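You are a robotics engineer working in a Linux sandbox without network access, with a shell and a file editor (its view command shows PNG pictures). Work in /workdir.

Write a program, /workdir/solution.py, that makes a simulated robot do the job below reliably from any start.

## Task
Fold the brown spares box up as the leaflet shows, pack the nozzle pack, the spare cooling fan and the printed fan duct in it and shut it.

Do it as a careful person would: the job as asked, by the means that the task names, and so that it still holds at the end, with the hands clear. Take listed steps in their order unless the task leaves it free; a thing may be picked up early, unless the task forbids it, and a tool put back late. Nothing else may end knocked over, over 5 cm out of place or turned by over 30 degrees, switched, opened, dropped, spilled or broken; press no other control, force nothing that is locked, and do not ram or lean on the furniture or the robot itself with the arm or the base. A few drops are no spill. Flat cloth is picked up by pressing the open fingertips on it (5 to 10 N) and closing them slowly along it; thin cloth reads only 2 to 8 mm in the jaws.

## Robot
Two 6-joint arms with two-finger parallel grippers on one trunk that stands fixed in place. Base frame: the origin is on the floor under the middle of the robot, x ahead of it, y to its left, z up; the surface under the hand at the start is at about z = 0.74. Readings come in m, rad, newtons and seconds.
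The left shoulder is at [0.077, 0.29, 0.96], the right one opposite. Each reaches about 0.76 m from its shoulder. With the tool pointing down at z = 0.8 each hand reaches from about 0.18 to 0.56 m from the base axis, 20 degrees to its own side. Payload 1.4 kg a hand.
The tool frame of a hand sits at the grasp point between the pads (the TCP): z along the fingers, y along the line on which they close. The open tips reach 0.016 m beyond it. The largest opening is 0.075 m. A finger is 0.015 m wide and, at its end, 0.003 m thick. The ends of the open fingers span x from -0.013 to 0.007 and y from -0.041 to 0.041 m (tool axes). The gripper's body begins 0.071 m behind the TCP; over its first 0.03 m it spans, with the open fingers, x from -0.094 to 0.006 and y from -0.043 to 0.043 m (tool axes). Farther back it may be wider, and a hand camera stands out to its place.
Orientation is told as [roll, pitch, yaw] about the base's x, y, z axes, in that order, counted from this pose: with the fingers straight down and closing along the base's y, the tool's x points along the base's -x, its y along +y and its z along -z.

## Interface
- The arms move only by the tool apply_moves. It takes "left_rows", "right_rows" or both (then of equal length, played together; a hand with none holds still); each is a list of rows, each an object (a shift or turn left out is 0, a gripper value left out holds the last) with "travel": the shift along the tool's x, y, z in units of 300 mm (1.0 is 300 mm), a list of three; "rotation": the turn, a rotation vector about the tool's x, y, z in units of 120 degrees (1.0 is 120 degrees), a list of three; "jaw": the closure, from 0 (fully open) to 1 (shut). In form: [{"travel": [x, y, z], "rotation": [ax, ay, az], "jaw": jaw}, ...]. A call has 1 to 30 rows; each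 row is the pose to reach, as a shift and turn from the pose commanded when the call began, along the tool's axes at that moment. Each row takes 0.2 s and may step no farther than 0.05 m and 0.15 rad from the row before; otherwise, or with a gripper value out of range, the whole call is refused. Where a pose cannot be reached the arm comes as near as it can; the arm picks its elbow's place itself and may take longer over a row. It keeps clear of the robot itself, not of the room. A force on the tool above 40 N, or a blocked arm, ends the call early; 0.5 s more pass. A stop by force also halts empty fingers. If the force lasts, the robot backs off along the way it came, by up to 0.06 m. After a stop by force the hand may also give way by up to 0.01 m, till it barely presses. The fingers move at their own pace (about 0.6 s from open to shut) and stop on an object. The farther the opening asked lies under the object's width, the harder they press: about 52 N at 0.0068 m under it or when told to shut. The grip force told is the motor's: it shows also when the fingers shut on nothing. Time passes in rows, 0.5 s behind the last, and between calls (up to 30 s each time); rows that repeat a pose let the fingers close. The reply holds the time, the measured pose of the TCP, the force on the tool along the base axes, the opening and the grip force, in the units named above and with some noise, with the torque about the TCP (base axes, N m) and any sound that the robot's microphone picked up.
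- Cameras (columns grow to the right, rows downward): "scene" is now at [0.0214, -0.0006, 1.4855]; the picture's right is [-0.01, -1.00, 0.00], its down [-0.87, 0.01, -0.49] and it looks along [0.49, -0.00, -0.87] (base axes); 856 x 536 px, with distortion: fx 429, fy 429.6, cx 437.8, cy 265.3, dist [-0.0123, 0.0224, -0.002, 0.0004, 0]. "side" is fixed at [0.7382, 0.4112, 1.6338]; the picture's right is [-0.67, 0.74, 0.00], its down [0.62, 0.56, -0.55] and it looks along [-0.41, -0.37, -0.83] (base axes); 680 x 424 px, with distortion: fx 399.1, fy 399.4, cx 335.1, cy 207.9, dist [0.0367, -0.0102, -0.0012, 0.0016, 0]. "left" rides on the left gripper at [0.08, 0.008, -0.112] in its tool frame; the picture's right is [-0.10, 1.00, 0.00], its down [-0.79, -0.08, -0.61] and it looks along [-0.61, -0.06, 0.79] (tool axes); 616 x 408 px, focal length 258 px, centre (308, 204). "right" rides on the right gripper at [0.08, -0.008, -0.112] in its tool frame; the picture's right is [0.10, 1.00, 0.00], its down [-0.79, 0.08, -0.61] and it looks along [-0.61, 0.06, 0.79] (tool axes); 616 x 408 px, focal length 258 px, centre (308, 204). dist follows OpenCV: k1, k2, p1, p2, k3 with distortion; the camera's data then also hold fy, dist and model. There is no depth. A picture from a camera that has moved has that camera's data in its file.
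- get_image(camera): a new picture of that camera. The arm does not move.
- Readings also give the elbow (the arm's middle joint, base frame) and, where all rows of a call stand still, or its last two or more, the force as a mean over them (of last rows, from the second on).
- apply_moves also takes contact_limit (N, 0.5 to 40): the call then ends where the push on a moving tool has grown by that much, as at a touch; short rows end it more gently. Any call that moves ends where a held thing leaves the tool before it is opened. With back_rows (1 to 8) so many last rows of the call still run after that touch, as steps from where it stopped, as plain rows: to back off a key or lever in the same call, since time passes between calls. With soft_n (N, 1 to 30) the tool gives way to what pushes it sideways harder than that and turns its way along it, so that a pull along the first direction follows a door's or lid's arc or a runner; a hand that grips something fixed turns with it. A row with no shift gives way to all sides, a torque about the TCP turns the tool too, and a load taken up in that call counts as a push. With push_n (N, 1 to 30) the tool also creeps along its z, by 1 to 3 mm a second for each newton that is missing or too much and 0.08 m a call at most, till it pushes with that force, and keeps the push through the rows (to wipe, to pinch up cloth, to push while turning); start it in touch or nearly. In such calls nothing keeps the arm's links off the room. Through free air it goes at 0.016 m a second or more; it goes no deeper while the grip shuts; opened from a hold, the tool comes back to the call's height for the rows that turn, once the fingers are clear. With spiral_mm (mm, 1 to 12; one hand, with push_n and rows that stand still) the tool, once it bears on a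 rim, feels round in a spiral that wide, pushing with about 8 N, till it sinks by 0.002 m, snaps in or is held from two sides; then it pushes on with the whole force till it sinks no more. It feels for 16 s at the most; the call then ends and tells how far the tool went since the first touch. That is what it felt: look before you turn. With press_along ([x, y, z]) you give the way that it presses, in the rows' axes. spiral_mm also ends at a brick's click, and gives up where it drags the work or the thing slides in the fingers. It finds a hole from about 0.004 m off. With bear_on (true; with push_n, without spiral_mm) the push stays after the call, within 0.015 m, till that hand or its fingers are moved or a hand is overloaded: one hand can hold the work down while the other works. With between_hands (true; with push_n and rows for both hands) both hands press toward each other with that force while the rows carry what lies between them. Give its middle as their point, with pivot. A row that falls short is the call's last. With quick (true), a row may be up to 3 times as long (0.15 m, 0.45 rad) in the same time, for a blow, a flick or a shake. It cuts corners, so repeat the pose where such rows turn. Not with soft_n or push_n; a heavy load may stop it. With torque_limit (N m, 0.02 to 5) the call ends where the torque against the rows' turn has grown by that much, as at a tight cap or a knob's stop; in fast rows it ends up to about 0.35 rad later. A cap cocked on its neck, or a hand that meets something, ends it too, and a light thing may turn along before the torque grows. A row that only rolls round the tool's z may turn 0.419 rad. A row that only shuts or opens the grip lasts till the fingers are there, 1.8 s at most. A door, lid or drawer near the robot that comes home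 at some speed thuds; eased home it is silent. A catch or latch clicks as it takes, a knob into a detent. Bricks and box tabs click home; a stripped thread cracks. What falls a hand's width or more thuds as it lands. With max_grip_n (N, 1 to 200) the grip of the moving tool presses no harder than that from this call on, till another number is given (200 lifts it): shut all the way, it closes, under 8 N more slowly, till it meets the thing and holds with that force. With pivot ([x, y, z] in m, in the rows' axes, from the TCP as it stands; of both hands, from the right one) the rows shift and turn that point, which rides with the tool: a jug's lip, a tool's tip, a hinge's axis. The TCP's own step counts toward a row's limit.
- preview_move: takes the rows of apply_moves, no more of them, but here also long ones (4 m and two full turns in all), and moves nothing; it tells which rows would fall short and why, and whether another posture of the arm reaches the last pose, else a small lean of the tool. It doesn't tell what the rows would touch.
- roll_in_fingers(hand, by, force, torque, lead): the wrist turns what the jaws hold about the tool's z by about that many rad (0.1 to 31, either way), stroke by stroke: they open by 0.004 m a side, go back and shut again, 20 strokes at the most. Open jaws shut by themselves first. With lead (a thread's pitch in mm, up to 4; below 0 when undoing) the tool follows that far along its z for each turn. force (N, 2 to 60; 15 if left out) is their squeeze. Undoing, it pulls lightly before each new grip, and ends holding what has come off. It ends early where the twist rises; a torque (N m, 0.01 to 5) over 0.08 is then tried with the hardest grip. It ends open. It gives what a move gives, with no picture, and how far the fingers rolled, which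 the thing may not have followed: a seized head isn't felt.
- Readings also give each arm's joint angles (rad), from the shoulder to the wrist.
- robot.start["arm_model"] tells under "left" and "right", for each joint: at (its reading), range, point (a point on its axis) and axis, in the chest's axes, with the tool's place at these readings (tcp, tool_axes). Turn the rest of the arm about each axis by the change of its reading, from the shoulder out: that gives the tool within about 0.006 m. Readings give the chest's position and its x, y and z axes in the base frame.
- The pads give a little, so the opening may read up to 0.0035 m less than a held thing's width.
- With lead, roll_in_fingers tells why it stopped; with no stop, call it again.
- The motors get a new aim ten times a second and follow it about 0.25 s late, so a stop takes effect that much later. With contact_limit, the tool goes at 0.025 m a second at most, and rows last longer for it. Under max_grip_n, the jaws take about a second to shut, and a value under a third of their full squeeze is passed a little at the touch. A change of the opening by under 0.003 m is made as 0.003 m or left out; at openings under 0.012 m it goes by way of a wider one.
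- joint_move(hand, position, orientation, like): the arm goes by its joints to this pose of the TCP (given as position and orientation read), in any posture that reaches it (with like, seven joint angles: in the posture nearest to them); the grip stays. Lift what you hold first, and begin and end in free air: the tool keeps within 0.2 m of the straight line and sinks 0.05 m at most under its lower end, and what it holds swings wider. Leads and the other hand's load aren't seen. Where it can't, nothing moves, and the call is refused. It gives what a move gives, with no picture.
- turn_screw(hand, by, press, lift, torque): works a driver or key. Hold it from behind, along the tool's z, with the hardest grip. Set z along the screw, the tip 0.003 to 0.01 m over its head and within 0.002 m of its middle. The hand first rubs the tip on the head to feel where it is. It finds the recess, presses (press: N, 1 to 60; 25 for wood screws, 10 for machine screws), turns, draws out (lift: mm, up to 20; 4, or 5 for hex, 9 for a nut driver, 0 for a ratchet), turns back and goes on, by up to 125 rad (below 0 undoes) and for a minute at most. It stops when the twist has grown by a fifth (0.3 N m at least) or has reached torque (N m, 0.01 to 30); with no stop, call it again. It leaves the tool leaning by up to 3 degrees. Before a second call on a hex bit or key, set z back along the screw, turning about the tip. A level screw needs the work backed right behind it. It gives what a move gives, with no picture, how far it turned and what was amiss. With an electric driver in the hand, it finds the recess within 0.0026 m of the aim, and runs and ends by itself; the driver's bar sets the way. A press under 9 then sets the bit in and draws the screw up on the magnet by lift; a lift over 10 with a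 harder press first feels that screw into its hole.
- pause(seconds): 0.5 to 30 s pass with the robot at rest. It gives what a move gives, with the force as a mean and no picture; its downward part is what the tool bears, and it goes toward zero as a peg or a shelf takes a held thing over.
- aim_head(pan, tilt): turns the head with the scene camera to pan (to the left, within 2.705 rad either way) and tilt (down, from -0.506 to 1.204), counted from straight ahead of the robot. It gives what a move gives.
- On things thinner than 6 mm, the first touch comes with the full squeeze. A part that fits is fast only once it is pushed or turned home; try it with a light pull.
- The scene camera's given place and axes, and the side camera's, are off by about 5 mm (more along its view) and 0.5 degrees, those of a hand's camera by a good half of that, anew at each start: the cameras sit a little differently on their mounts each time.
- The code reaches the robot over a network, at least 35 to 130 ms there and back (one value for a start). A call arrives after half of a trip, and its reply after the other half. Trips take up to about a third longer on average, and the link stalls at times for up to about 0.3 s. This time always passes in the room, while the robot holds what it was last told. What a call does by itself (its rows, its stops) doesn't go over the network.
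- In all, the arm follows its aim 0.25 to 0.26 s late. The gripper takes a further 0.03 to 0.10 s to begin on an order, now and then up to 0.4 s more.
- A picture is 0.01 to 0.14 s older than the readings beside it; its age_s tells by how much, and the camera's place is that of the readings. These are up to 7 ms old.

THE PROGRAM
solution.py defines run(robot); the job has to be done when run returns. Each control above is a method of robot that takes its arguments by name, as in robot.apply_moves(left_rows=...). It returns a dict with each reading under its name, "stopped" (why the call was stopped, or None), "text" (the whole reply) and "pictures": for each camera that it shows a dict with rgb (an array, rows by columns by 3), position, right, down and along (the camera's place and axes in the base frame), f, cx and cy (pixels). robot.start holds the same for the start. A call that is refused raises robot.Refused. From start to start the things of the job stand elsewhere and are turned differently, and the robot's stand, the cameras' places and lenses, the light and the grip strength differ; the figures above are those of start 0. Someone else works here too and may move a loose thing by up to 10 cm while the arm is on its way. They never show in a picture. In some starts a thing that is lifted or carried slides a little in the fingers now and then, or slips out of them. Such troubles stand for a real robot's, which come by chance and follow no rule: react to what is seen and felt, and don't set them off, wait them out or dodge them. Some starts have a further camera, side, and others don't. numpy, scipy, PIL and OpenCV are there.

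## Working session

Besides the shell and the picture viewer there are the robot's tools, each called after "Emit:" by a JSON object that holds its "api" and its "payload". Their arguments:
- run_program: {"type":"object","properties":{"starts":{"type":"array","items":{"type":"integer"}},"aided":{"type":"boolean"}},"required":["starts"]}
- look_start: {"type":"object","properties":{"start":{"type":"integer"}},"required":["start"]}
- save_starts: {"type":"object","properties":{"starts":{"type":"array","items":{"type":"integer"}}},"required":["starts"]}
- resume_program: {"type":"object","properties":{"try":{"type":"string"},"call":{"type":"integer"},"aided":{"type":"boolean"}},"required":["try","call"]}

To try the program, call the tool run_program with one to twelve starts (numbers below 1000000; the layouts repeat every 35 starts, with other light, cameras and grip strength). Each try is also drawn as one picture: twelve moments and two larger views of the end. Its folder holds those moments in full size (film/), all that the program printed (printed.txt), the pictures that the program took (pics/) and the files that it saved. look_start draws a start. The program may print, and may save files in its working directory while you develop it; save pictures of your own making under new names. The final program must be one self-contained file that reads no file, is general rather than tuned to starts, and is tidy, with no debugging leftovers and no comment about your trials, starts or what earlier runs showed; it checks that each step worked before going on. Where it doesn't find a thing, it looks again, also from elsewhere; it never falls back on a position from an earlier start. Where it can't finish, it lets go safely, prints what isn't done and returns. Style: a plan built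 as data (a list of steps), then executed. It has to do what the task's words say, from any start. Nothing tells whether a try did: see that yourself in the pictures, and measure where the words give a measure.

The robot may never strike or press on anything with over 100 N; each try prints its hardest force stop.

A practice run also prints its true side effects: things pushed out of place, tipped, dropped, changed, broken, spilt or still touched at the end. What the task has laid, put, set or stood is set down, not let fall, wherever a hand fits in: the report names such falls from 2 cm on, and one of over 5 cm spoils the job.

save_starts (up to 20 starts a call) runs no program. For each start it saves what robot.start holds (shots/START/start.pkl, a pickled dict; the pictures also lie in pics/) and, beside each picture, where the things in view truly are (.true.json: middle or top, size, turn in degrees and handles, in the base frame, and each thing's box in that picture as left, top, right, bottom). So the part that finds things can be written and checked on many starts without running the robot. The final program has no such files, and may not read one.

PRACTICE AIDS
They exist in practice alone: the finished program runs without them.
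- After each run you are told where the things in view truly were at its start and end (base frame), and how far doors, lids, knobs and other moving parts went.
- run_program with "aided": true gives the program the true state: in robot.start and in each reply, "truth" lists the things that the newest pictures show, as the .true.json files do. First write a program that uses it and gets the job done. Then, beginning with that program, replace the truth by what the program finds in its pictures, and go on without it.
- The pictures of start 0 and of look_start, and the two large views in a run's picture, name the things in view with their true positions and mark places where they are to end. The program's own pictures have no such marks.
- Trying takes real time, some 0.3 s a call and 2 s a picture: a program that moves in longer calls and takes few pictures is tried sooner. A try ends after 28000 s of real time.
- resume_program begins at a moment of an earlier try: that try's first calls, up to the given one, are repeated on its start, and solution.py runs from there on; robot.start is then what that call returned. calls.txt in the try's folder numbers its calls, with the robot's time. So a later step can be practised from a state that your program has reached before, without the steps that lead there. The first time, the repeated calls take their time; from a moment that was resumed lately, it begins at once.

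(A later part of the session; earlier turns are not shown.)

View /workdir/tmp/m0.png

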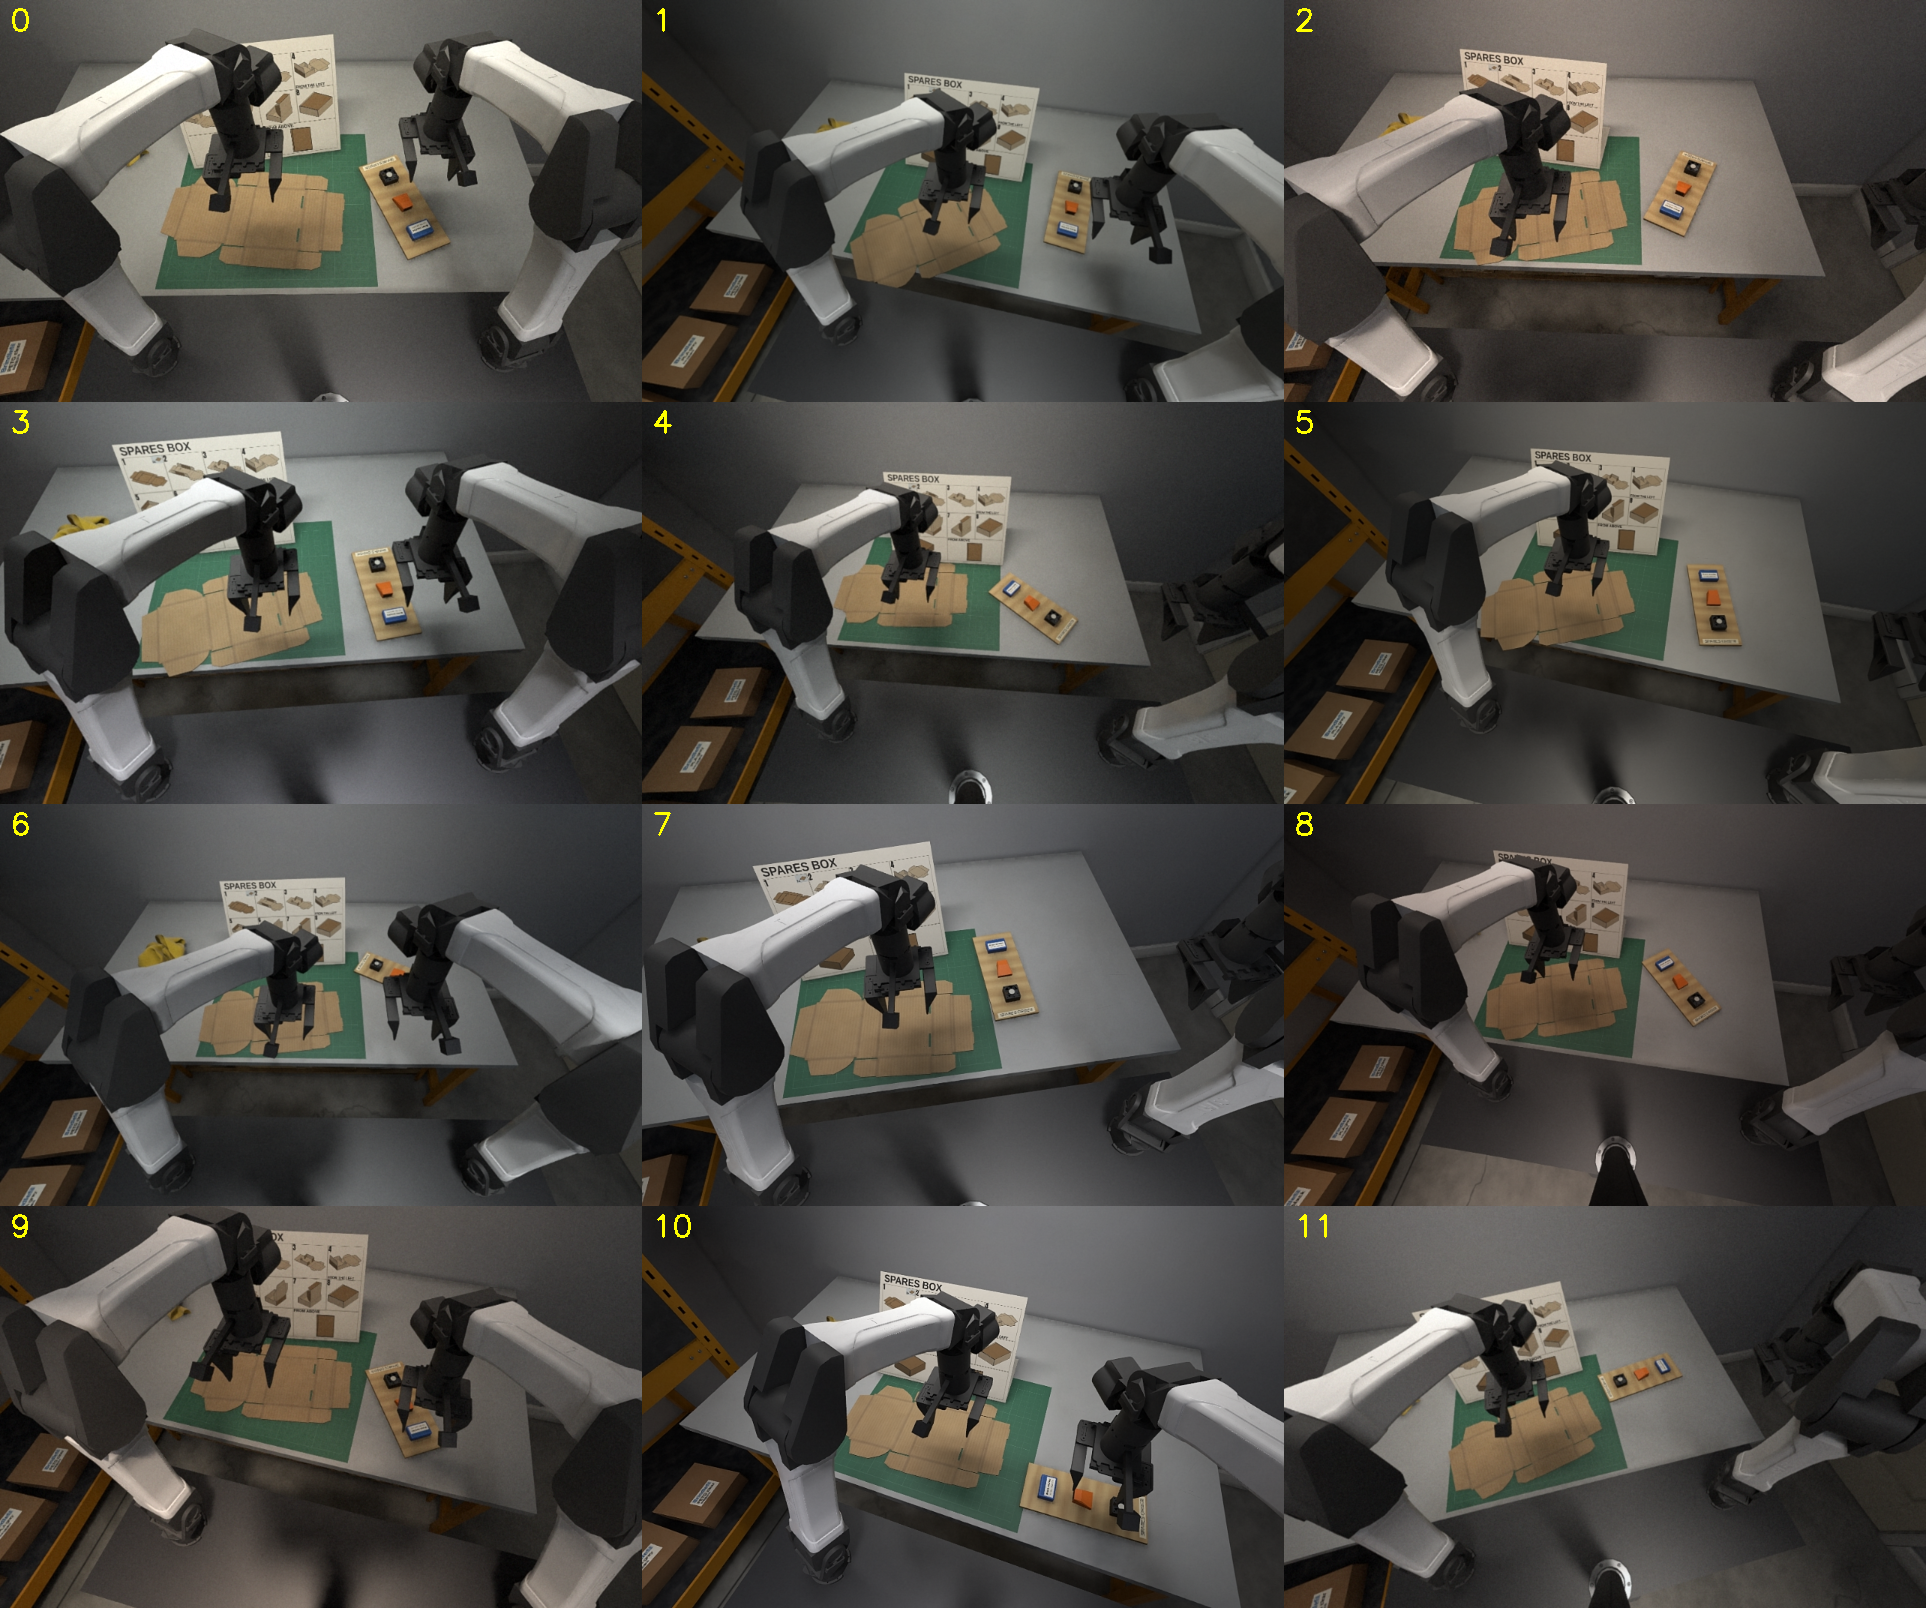

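View /workdir/tmp/m1.png

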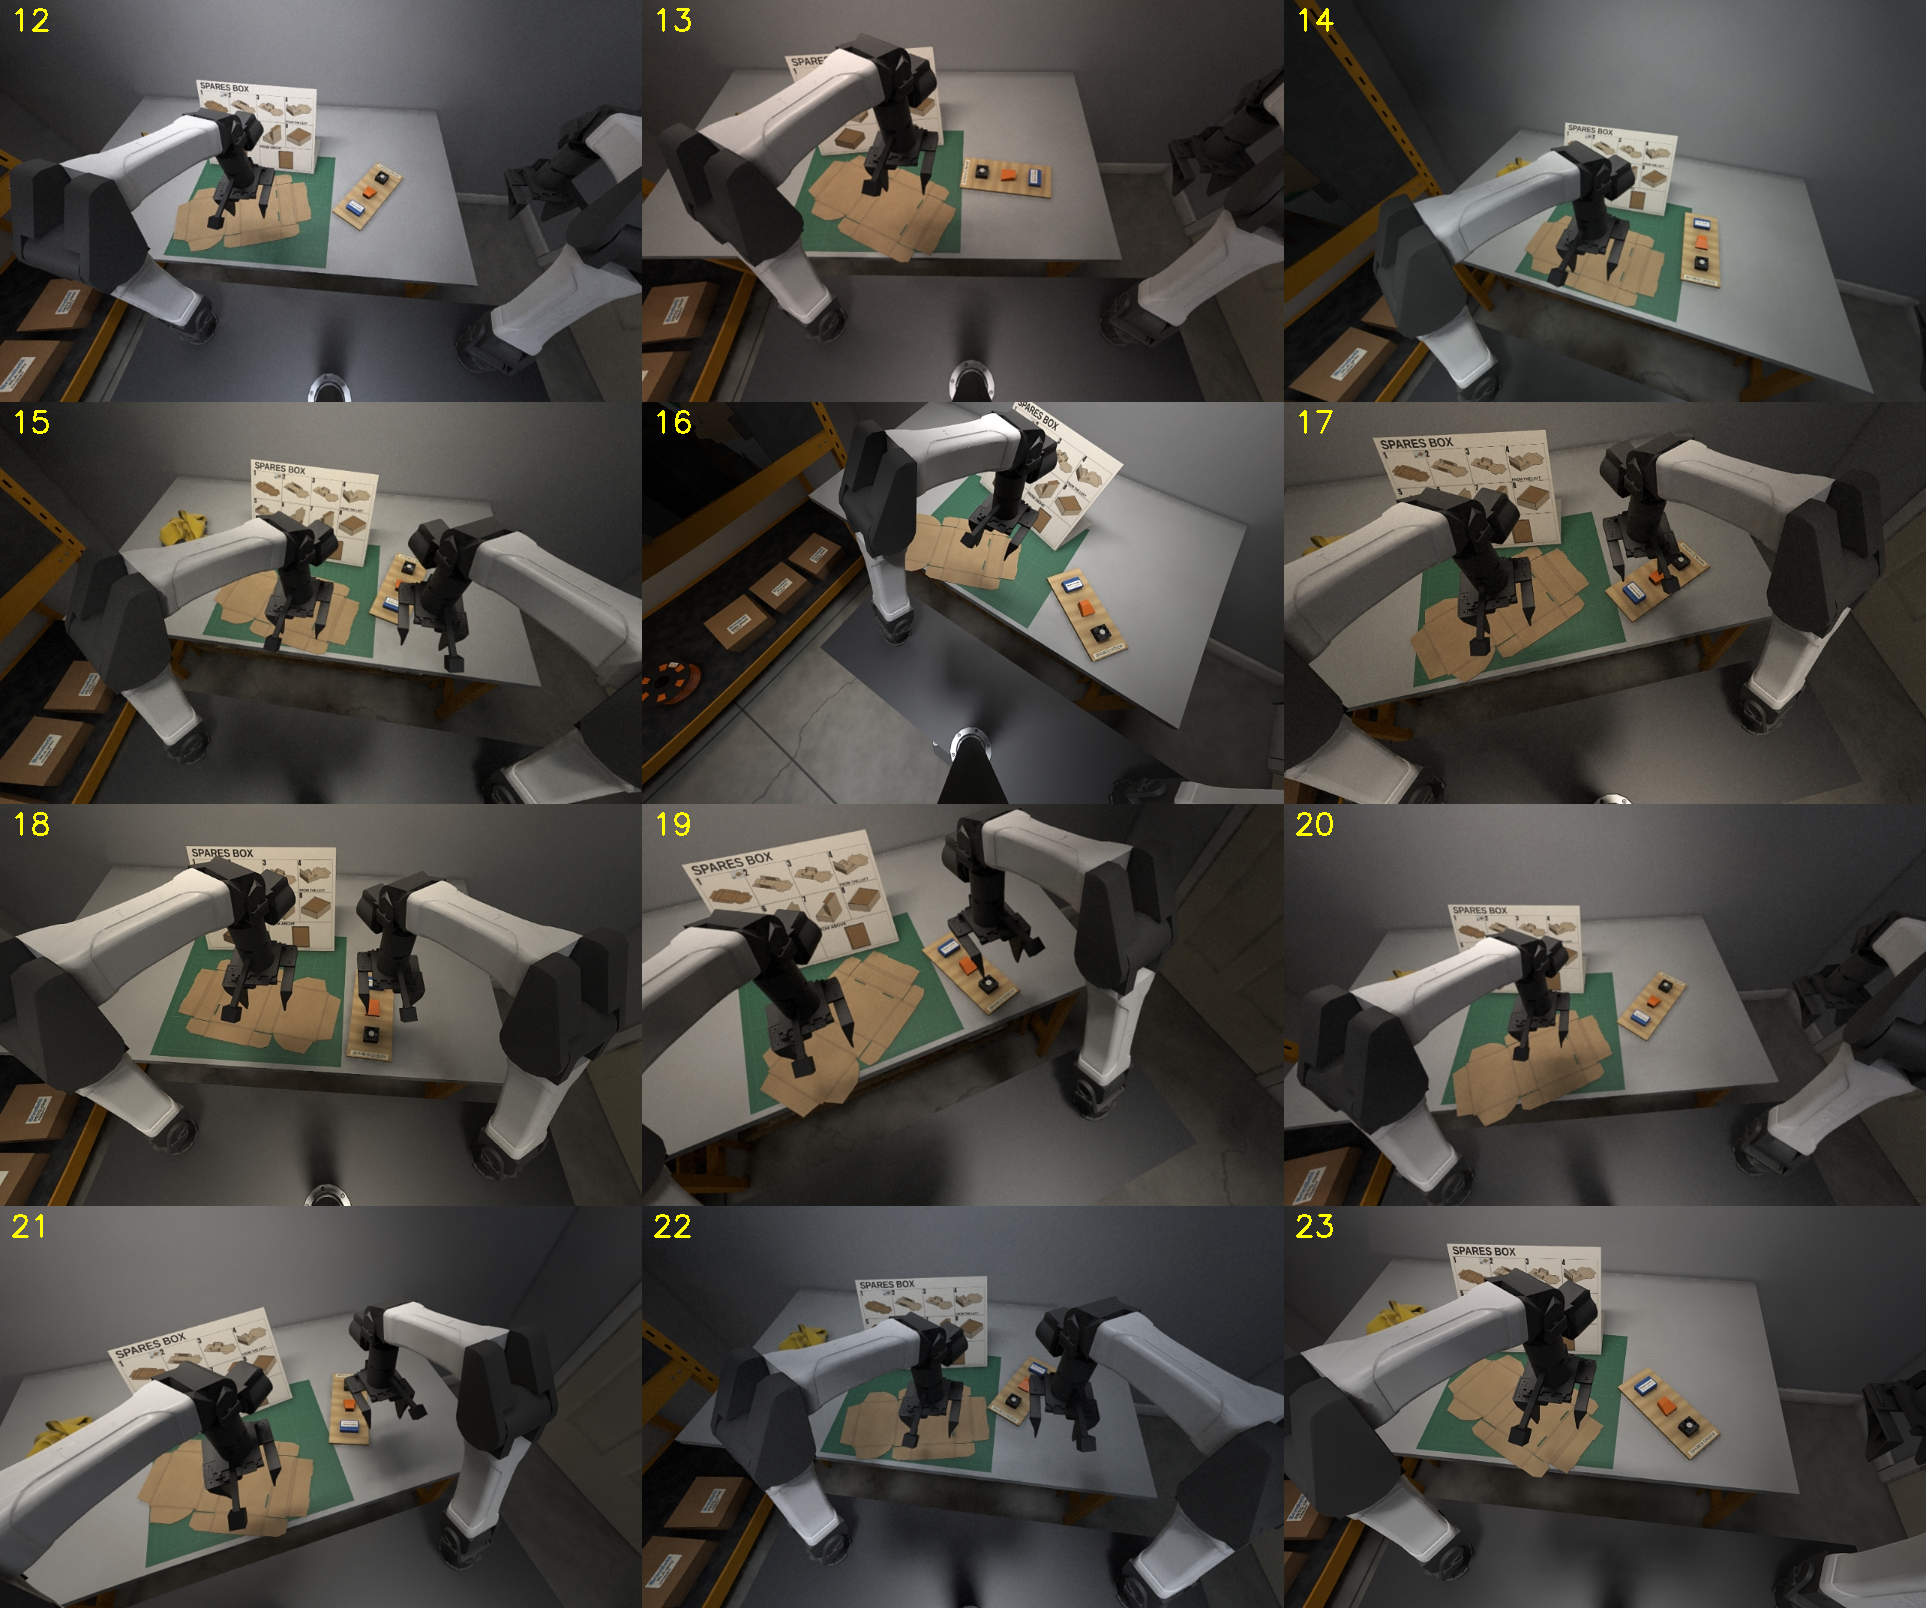

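```bash
cd /workdir; python3 -c "
import cv2,numpy as np
im=cv2.imread('shots/19/pics/000_scene.png'); a=cv2.resize(im[20:260,40:380],None,fx=4,fy=4,interpolation=cv2.INTER_CUBIC); cv2.imwrite('tmp/a.png',a)
im=cv2.imread('shots/0/pics/000_left.png'); a=cv2.resize(im[0:260,130:560],None,fx=3.5,fy=3.5,interpolation=cv2.INTER_CUBIC); cv2.imwrite('tmp/b.png',a)
"
```

```text
(no output)
```

View /workdir/tmp/a.png

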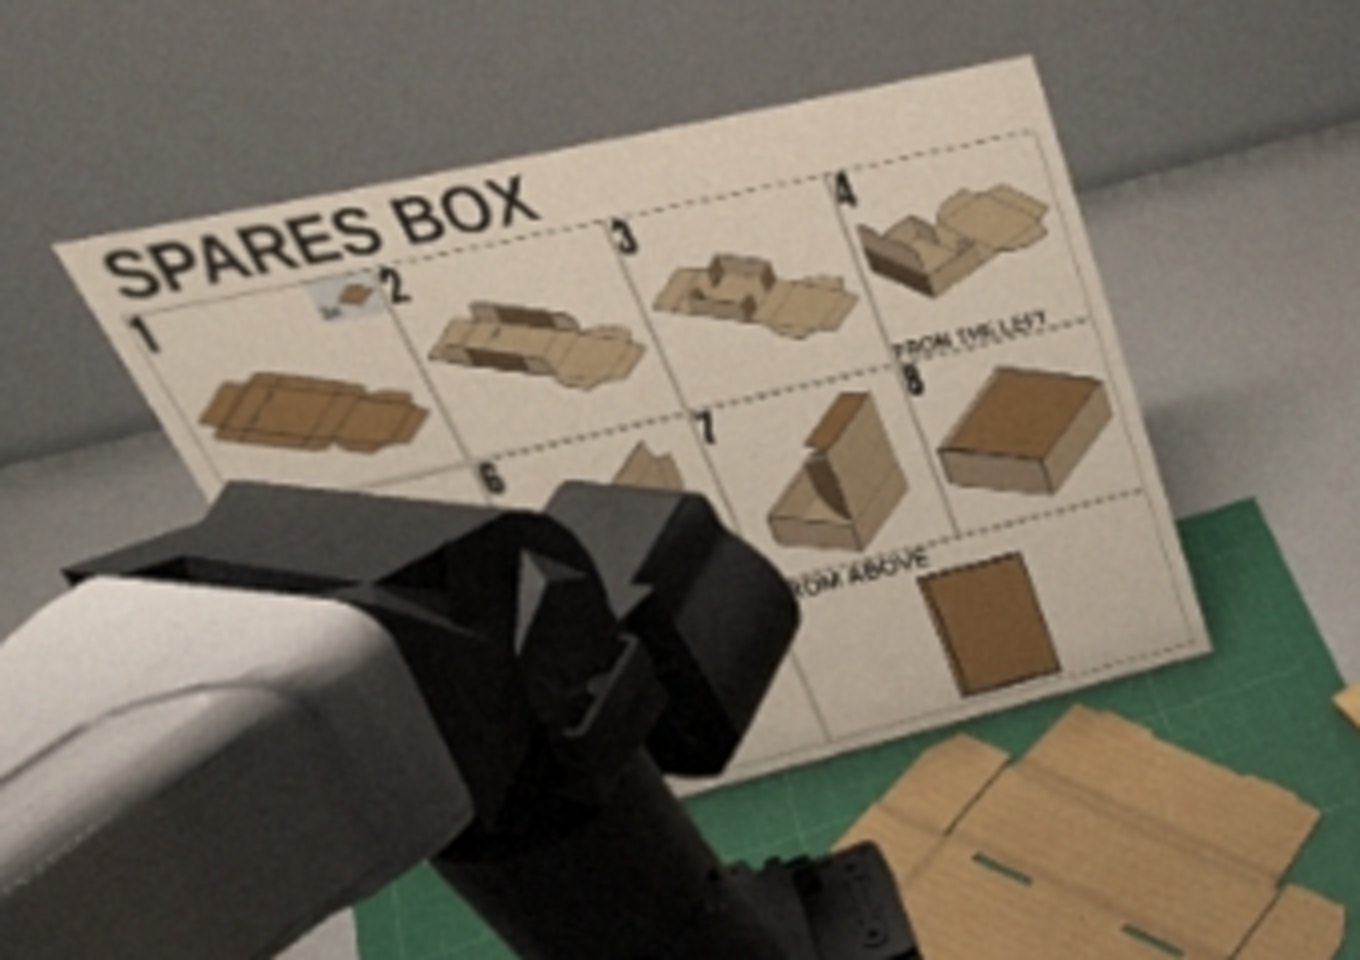

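View /workdir/tmp/b.png

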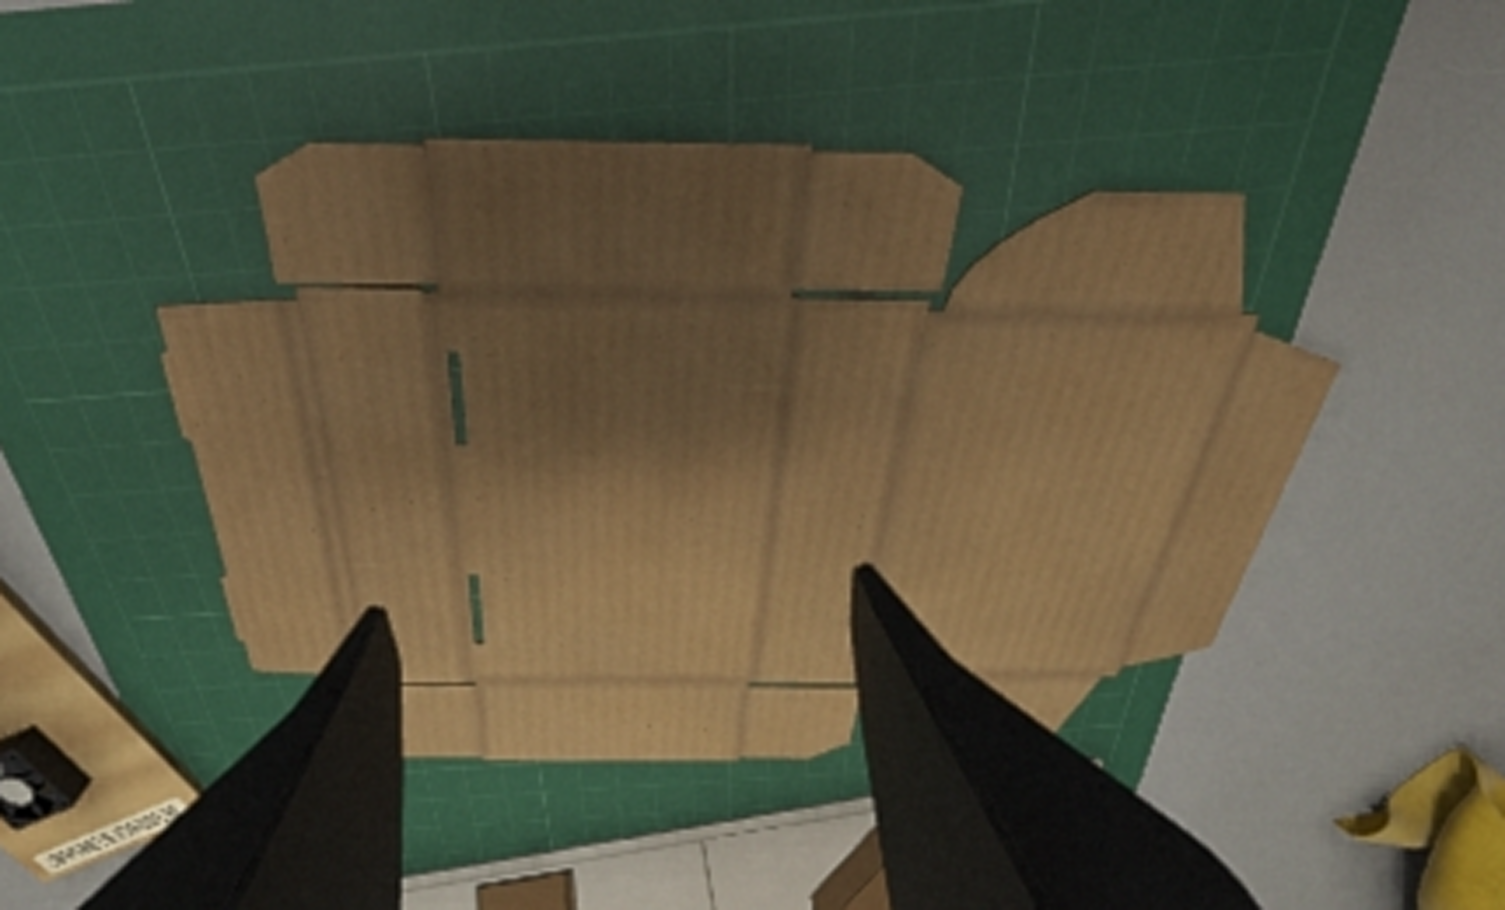

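```bash
cd /workdir; cat > solution.py <<'EOF'
import numpy as np, cv2, pickle, os, sys, time
from scipy.spatial.transform import Rotation as Rot
R0=np.diag([-1.,1.,-1.])
def rpy2R(o): return Rot.from_euler('xyz',o).as_matrix()@R0
def R2rpy(R): return Rot.from_matrix(R@R0.T).as_euler('xyz')
def run(robot):
    print(os.getcwd(), sys.path[:3], os.listdir('.'), dir(robot))
    s=robot.start
    print([k for k in s])
    print(s.get('truth'))
    def jm(h,p,o):
        try:
            r=robot.joint_move(hand=h,position=list(map(float,p)),orientation=list(map(float,o)))
            print(r['text']); return r
        except robot.Refused as e: print('refused',e)
    jm('right',[0.3,-0.35,1.0],[0,0,0])
    jm('left',[0.40,0.20,0.93],[0,-0.3,0])
    r=robot.get_image(camera='left'); print(r['text'],list(r)); 
    jm('left',[0.42,0.20,0.86],[0,-0.9,0])
    robot.get_image(camera='left')
    jm('left',[0.44,0.10,0.88],[0,-0.9,0])
    robot.get_image(camera='left')
    jm('left',[0.44,0.28,0.88],[0,-0.9,0])
    robot.get_image(camera='left')
    jm('left',[0.25,0.45,1.0],[0,0,0])
    r=robot.get_image(camera='scene')
    for t in r['truth'] if isinstance(r['truth'],list) else [r['truth']]: print(t)
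    r=robot.aim_head(pan=0.35,tilt=0.9)
    r=robot.get_image(camera='scene')
    r=robot.get_image(camera='side')
    for t in r['truth'] if isinstance(r['truth'],list) else [r['truth']]: print(t)
    r=robot.apply_moves(left_rows=[{'jaw':1}],right_rows=[{'jaw':1}])
    print(r['text'],list(r),list(r['pictures']))
    r=robot.preview_move(left_rows=[{'travel':[-2,0,0]}])
    print(r['text'],list(r))
EOF
```

```text
(no output)
```

Emit:
{"api": "run_program", "payload": {"starts": [0], "aided": true}}

```text
start 0: the program ran to its end; ended at 10 s after 16 calls; force stops 0; side effects: none; picture: runs/003_start0/film.png
truly, at the start (base frame, m): brown spares box middle [0.389, 0.134, 0.741], turned -5.0 degrees; nozzle pack middle [0.34, -0.228, 0.758], turned 111.0 degrees; brown spares box inside top [0.389, 0.136, 0.743], turned -5.0 degrees; spare cooling fan middle [0.499, -0.167, 0.759], turned 111.0 degrees; printed fan duct middle [0.42, -0.198, 0.759], turned 111.0 degrees; spares order board middle [0.424, -0.196, 0.744], turned 111.0 degrees; brown spares box left side middle [0.278, 0.144, 0.741], turned to -0.0 degrees (shut 90.0, open 0.0); brown spares box left front ear middle [0.27, 0.049, 0.741], turned to -0.0 degrees (shut 90.0, open 0.0); brown spares box left back ear middle [0.286, 0.237, 0.741], turned to 0.0 degrees (shut 90.0, open 0.0); brown spares box front wall middle [0.381, 0.041, 0.741], turned to -0.0 degrees (shut 90.0, open 0.0); brown spares box back wall middle [0.397, 0.228, 0.741], turned to -0.0 degrees (shut 90.0, open 0.0); brown spares box inner wall middle [0.376, -0.014, 0.741], turned to 0.0 degrees (shut 90.0, open 0.0); brown spares box wall top middle [0.379, 0.013, 0.741], turned to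 -0.0 degrees (shut 90.0, open 0.0); brown spares box left lid wing middle [0.305, 0.327, 0.741], turned to 0.0 degrees (shut 90.0, open 0.0); brown spares box right side middle [0.5, 0.125, 0.741], turned to -0.0 degrees (shut 90.0, open 0.0); brown spares box lid middle [0.404, 0.316, 0.741], turned to -0.0 degrees (shut 90.0, open 0.0)
truly, at the end (base frame, m): brown spares box middle [0.389, 0.134, 0.741], turned -5.0 degrees; nozzle pack middle [0.34, -0.228, 0.758], turned 111.0 degrees; brown spares box inside top [0.389, 0.136, 0.743], turned -5.0 degrees; spare cooling fan middle [0.499, -0.167, 0.759], turned 111.0 degrees; printed fan duct middle [0.42, -0.198, 0.759], turned 111.0 degrees; brown spares box left lid wing middle [0.305, 0.327, 0.741], turned to 0.0 degrees (shut 90.0, open 0.0); brown spares box lid flap middle [0.411, 0.4, 0.741], turned to 0.0 degrees (shut 90.0, open 0.0); brown spares box lid middle [0.404, 0.316, 0.741], turned to -0.0 degrees (shut 90.0, open 0.0); spares order board middle [0.424, -0.196, 0.744], turned 111.0 degrees; brown spares box left back ear middle [0.286, 0.237, 0.741], turned to 0.0 degrees (shut 90.0, open 0.0); brown spares box back wall middle [0.397, 0.228, 0.741], turned to -0.0 degrees (shut 90.0, open 0.0); brown spares box right lid wing middle [0.505, 0.31, 0.741], turned to 0.0 degrees (shut 90.0, open 0.0); brown spares box left side middle [0.278, 0.144, 0.741], turned to -0.0 degrees (shut 90.0, open 0.0); brown spares box right back ear middle [0.507, 0.218, 0.741], turned to 0.0 degrees (shut 90.0, open 0.0); brown spares box inner wall middle [0.376, -0.014, 0.741], turned to 0.0 degrees (shut 90.0, open 0.0)
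truly, parts that move: brown spares box left side turns from 90 (shut) to 0 (open) degrees: -0 at the start, -0 to -0 on the way, -0 at the end; brown spares box left front ear turns from 90 (shut) to 0 (open) degrees: -0 at the start, -0 to -0 on the way, -0 at the end; brown spares box left back ear turns from 90 (shut) to 0 (open) degrees: 0 at the start, 0 to 0 on the way, 0 at the end; brown spares box front wall turns from 90 (shut) to 0 (open) degrees: -0 at the start, -0 to -0 on the way, -0 at the end; brown spares box back wall turns from 90 (shut) to 0 (open) degrees: -0 at the start, -0 to -0 on the way, -0 at the end; brown spares box inner wall turns from 90 (shut) to 0 (open) degrees: 0 at the start, 0 to 0 on the way, 0 at the end; brown spares box wall top turns from 90 (shut) to 0 (open) degrees: -0 at the start, -0 to -0 on the way, -0 at the end; brown spares box left lid wing turns from 90 (shut) to 0 (open) degrees: 0 at the start, 0 to 0 on the way, 0 at the end
741]], 'moves': 'turns', 'axis': [-0.08, -1.0, 0.0], 'pivot': [0.486, 0.309, 0.741], 'now': 0.0, 'shut_open': [90.0, 0.0]}
{'name': 'brown spares box left side', 'centre': [0.278, 0.144, 0.741], 'moves': 'turns', 'axis': [0.08, 1.0, 0.0], 'pivot': [0.303, 0.142, 0.741], 'now': -0.0, 'shut_open': [90.0, 0.0]}
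{'name': 'brown spares box right back ear', 'centre': [0.507, 0.218, 0.741], 'handles': [[0.505, 0.239, 0.741]], 'moves': 'turns', 'axis': [1.0, -0.08, 0.0], 'pivot': [0.506, 0.19, 0.741], 'now': 0.0, 'shut_open': [90.0, 0.0]}
{'name': 'brown spares box inner wall', 'centre': [0.376, -0.014, 0.741], 'handles': [[0.375, -0.03, 0.741]], 'moves': 'turns', 'axis': [-1.0, 0.08, 0.0], 'pivot': [0.378, 0.01, 0.741], 'now': 0.0, 'shut_open': [90.0, 0.0]}
t: 9.9
left_position: [0.2497, 0.45, 0.998]
left_orientation: [-0.002, 0.009, -0.002]
left_contact_force: [0.5, -0.1, -0.5]
left_mean force: [-0.19, -0.39, -1.11]
left_ft_torque: [-0.01, -0.02, 0.0]
left_finger_gap: 0.0
left_grip_force: 36.7
left_joint angles: [-0.567, 0.03, 0.0, 1.726, 1.395, 1.574, -0.571]
left_elbow: [0.0832, 0.315, 1.2241]
right_position: [0.3013, -0.3509, 1.0004]
right_orientation: [-0.01, -0.003, 0.0]
right_contact_force: [0.9, 0.1, 0.0]
right_mean force: [0.18, 0.05, -0.11]
right_ft_torque: [-0.02, -0.01, 0.01]
right_finger_gap: 0.0
right_grip_force: 40.6
right_joint angles: [-0.171, 0.065, 0.0, 1.679, 1.395, 1.581, -0.171]
right_elbow: [0.0959, -0.306, 1.2229]
left joints allow a turn about the tool's z of: [1.396, -2.793]
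right joints allow a turn about the tool's z of: [2.269, -1.92]
chest position: [0.0, -0.0001, 0.9601]
chest axes: [[1.0, 0.0, 0.0], [0.0, 1.0, 0.0], [0.0, 0.0, 1.0]]
head pan, tilt: [0.349, 0.901] ['stopped', 'text', 't', 'left_position', 'left_orientation', 'left_contact_force', 'left_mean force', 'left_ft_torque', 'left_finger_gap', 'left_grip_force', 'left_joint angles', 'left_elbow', 'right_position', 'right_orientation', 'right_contact_force', 'right_mean force', 'right_ft_torque', 'right_finger_gap', 'right_grip_force', 'right_joint angles', 'right_elbow', "left joints allow a turn about the tool's z of", "right joints allow a turn about the tool's z of", 'chest position', 'chest axes', 'head pan, tilt', 'truth', 'pictures'] []
left hand would fall short: row 1 (row 1: joint 4 at its end (1 is at the shoulder); short by 0.461 m and 0.0 rad; no clear posture reaches the last pose from here) ['stopped', 'text', 'left hand would fall short', 'truth', 'pictures']
```

```bash
cd /workdir; ls -R runs/003_start0; head -c 1500 runs/003_start0/printed.txt; cat runs/003_start0/calls.txt; grep -n "lid flap\|front ear" runs/003_start0/printed.txt | cut -c1-400
```

```text
runs/003_start0:
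calls.txt
film
film.png
pics
printed.txt
solution.py

runs/003_start0/film:
00_0s.png
01_0s.png
02_6s.png
03_6s.png
04_6s.png
05_7s.png
06_7s.png
07_9s.png
08_9s.png
09_9s.png
10_10s.png
11_10s.png

runs/003_start0/pics:
000_left.json
000_left.png
000_right.json
000_right.png
000_scene.json
000_scene.png
000_side.json
000_side.png
003_left.json
003_left.png
005_left.json
005_left.png
007_left.json
007_left.png
010_left.json
010_left.png
012_scene.json
012_scene.png
014_scene.json
014_scene.png
015_side.json
015_side.png
['stopped', 'text', 't', 'left_position', 'left_orientation', 'left_contact_force', 'left_ft_torque', 'left_finger_gap', 'left_grip_force', 'left_joint angles', 'left_elbow', 'right_position', 'right_orientation', 'right_contact_force', 'right_ft_torque', 'right_finger_gap', 'right_grip_force', 'right_joint angles', 'right_elbow', 'chest position', 'chest axes', 'head pan, tilt', 'truth', 'pictures', 'arm_model']
[{'name': 'brown spares box', 'centre': [0.389, 0.134, 0.741], 'size': [0.173, 0.138, 0.003], 'yaw': -5.0, 'tilt': 0, 'foot_top_z': [0.74, 0.743]}, {'name': 'nozzle pack', 'centre': [0.34, -0.228, 0.758], 'size': [0.058, 0.038, 0.018], 'yaw': 111.0, 'tilt': 0, 'foot_top_z': [0.749, 0.767]}, {'name': 'brown spares box inside', 'top': [0.389, 0.136, 0.743], 'size': [0.146, 0.101], 'yaw': -5.0}, {'nam1 1.1 s joint_move
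2 2.0 s joint_move
3 2.1 s get_image
4 3.4 s joint_move
5 3.5 s get_image
6 4.5 s joint_move
7 4.5 s get_image
8 5.7 s joint_move
9 5.8 s get_image
10 7.1 s joint_move
11 7.2 s get_image
12 8.5 s aim_head
13 8.6 s get_image
14 8.7 s get_image
15 9.9 s apply_moves
16 10.0 s preview_move
3:[{'name': 'brown spares box', 'centre': [0.389, 0.134, 0.741], 'size': [0.173, 0.138, 0.003], 'yaw': -5.0, 'tilt': 0, 'foot_top_z': [0.74, 0.743]}, {'name': 'nozzle pack', 'centre': [0.34, -0.228, 0.758], 'size': [0.058, 0.038, 0.018], 'yaw': 111.0, 'tilt': 0, 'foot_top_z': [0.749, 0.767]}, {'name': 'brown spares box inside', 'top': [0.389, 0.136, 0.743], 'size': [0.146, 0.101], 'yaw': -5.0}, {'
131:{'name': 'brown spares box lid flap', 'centre': [0.411, 0.4, 0.741], 'handles': [[0.413, 0.412, 0.741]], 'moves': 'turns', 'axis': [1.0, -0.08, 0.0], 'pivot': [0.41, 0.38, 0.741], 'now': 0.0, 'shut_open': [90.0, 0.0]}
146:{'name': 'brown spares box lid flap', 'centre': [0.411, 0.4, 0.741], 'handles': [[0.413, 0.412, 0.741]], 'moves': 'turns', 'axis': [1.0, -0.08, 0.0], 'pivot': [0.41, 0.38, 0.741], 'now': 0.0, 'shut_open': [90.0, 0.0]}
```

View /workdir/runs/003_start0/film.png

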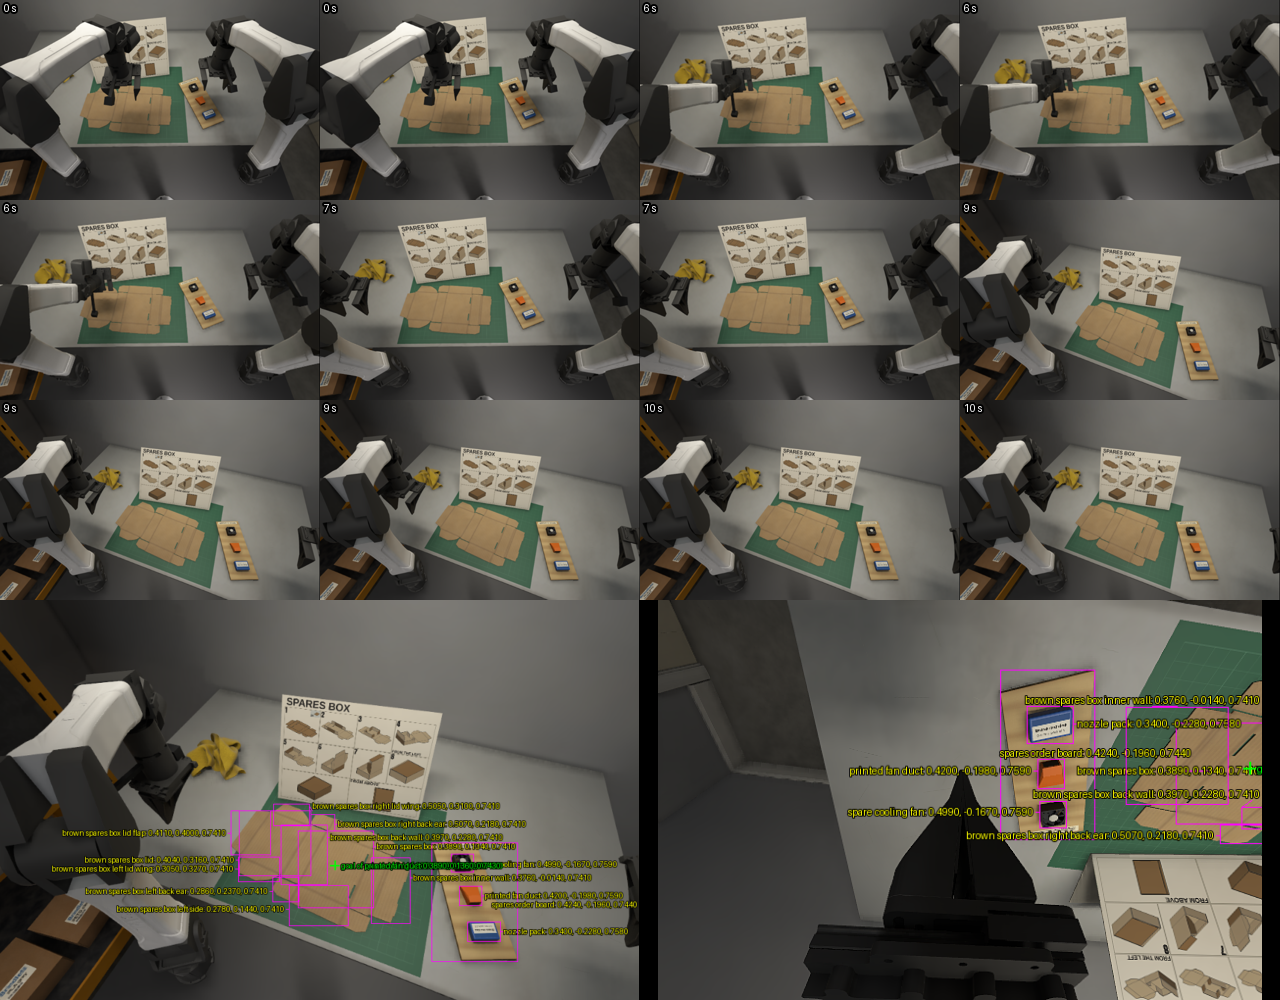

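```bash
cd /workdir; python3 -c "
import cv2,numpy as np
ims=[cv2.rotate(cv2.imread(f'runs/003_start0/pics/{n}_left.png'),cv2.ROTATE_180) for n in ['003','005','007','010']]
ims=[cv2.resize(i,None,fx=1.5,fy=1.5,interpolation=cv2.INTER_CUBIC) for i in ims]
cv2.imwrite('tmp/a.png',np.vstack([np.hstack(ims[:2]),np.hstack(ims[2:])]))
im=cv2.imread('runs/003_start0/pics/012_scene.png');cv2.imwrite('tmp/b.png',cv2.resize(im[30:400,190:490],None,fx=4,fy=4,interpolation=cv2.INTER_CUBIC))
"
```

```text
(no output)
```

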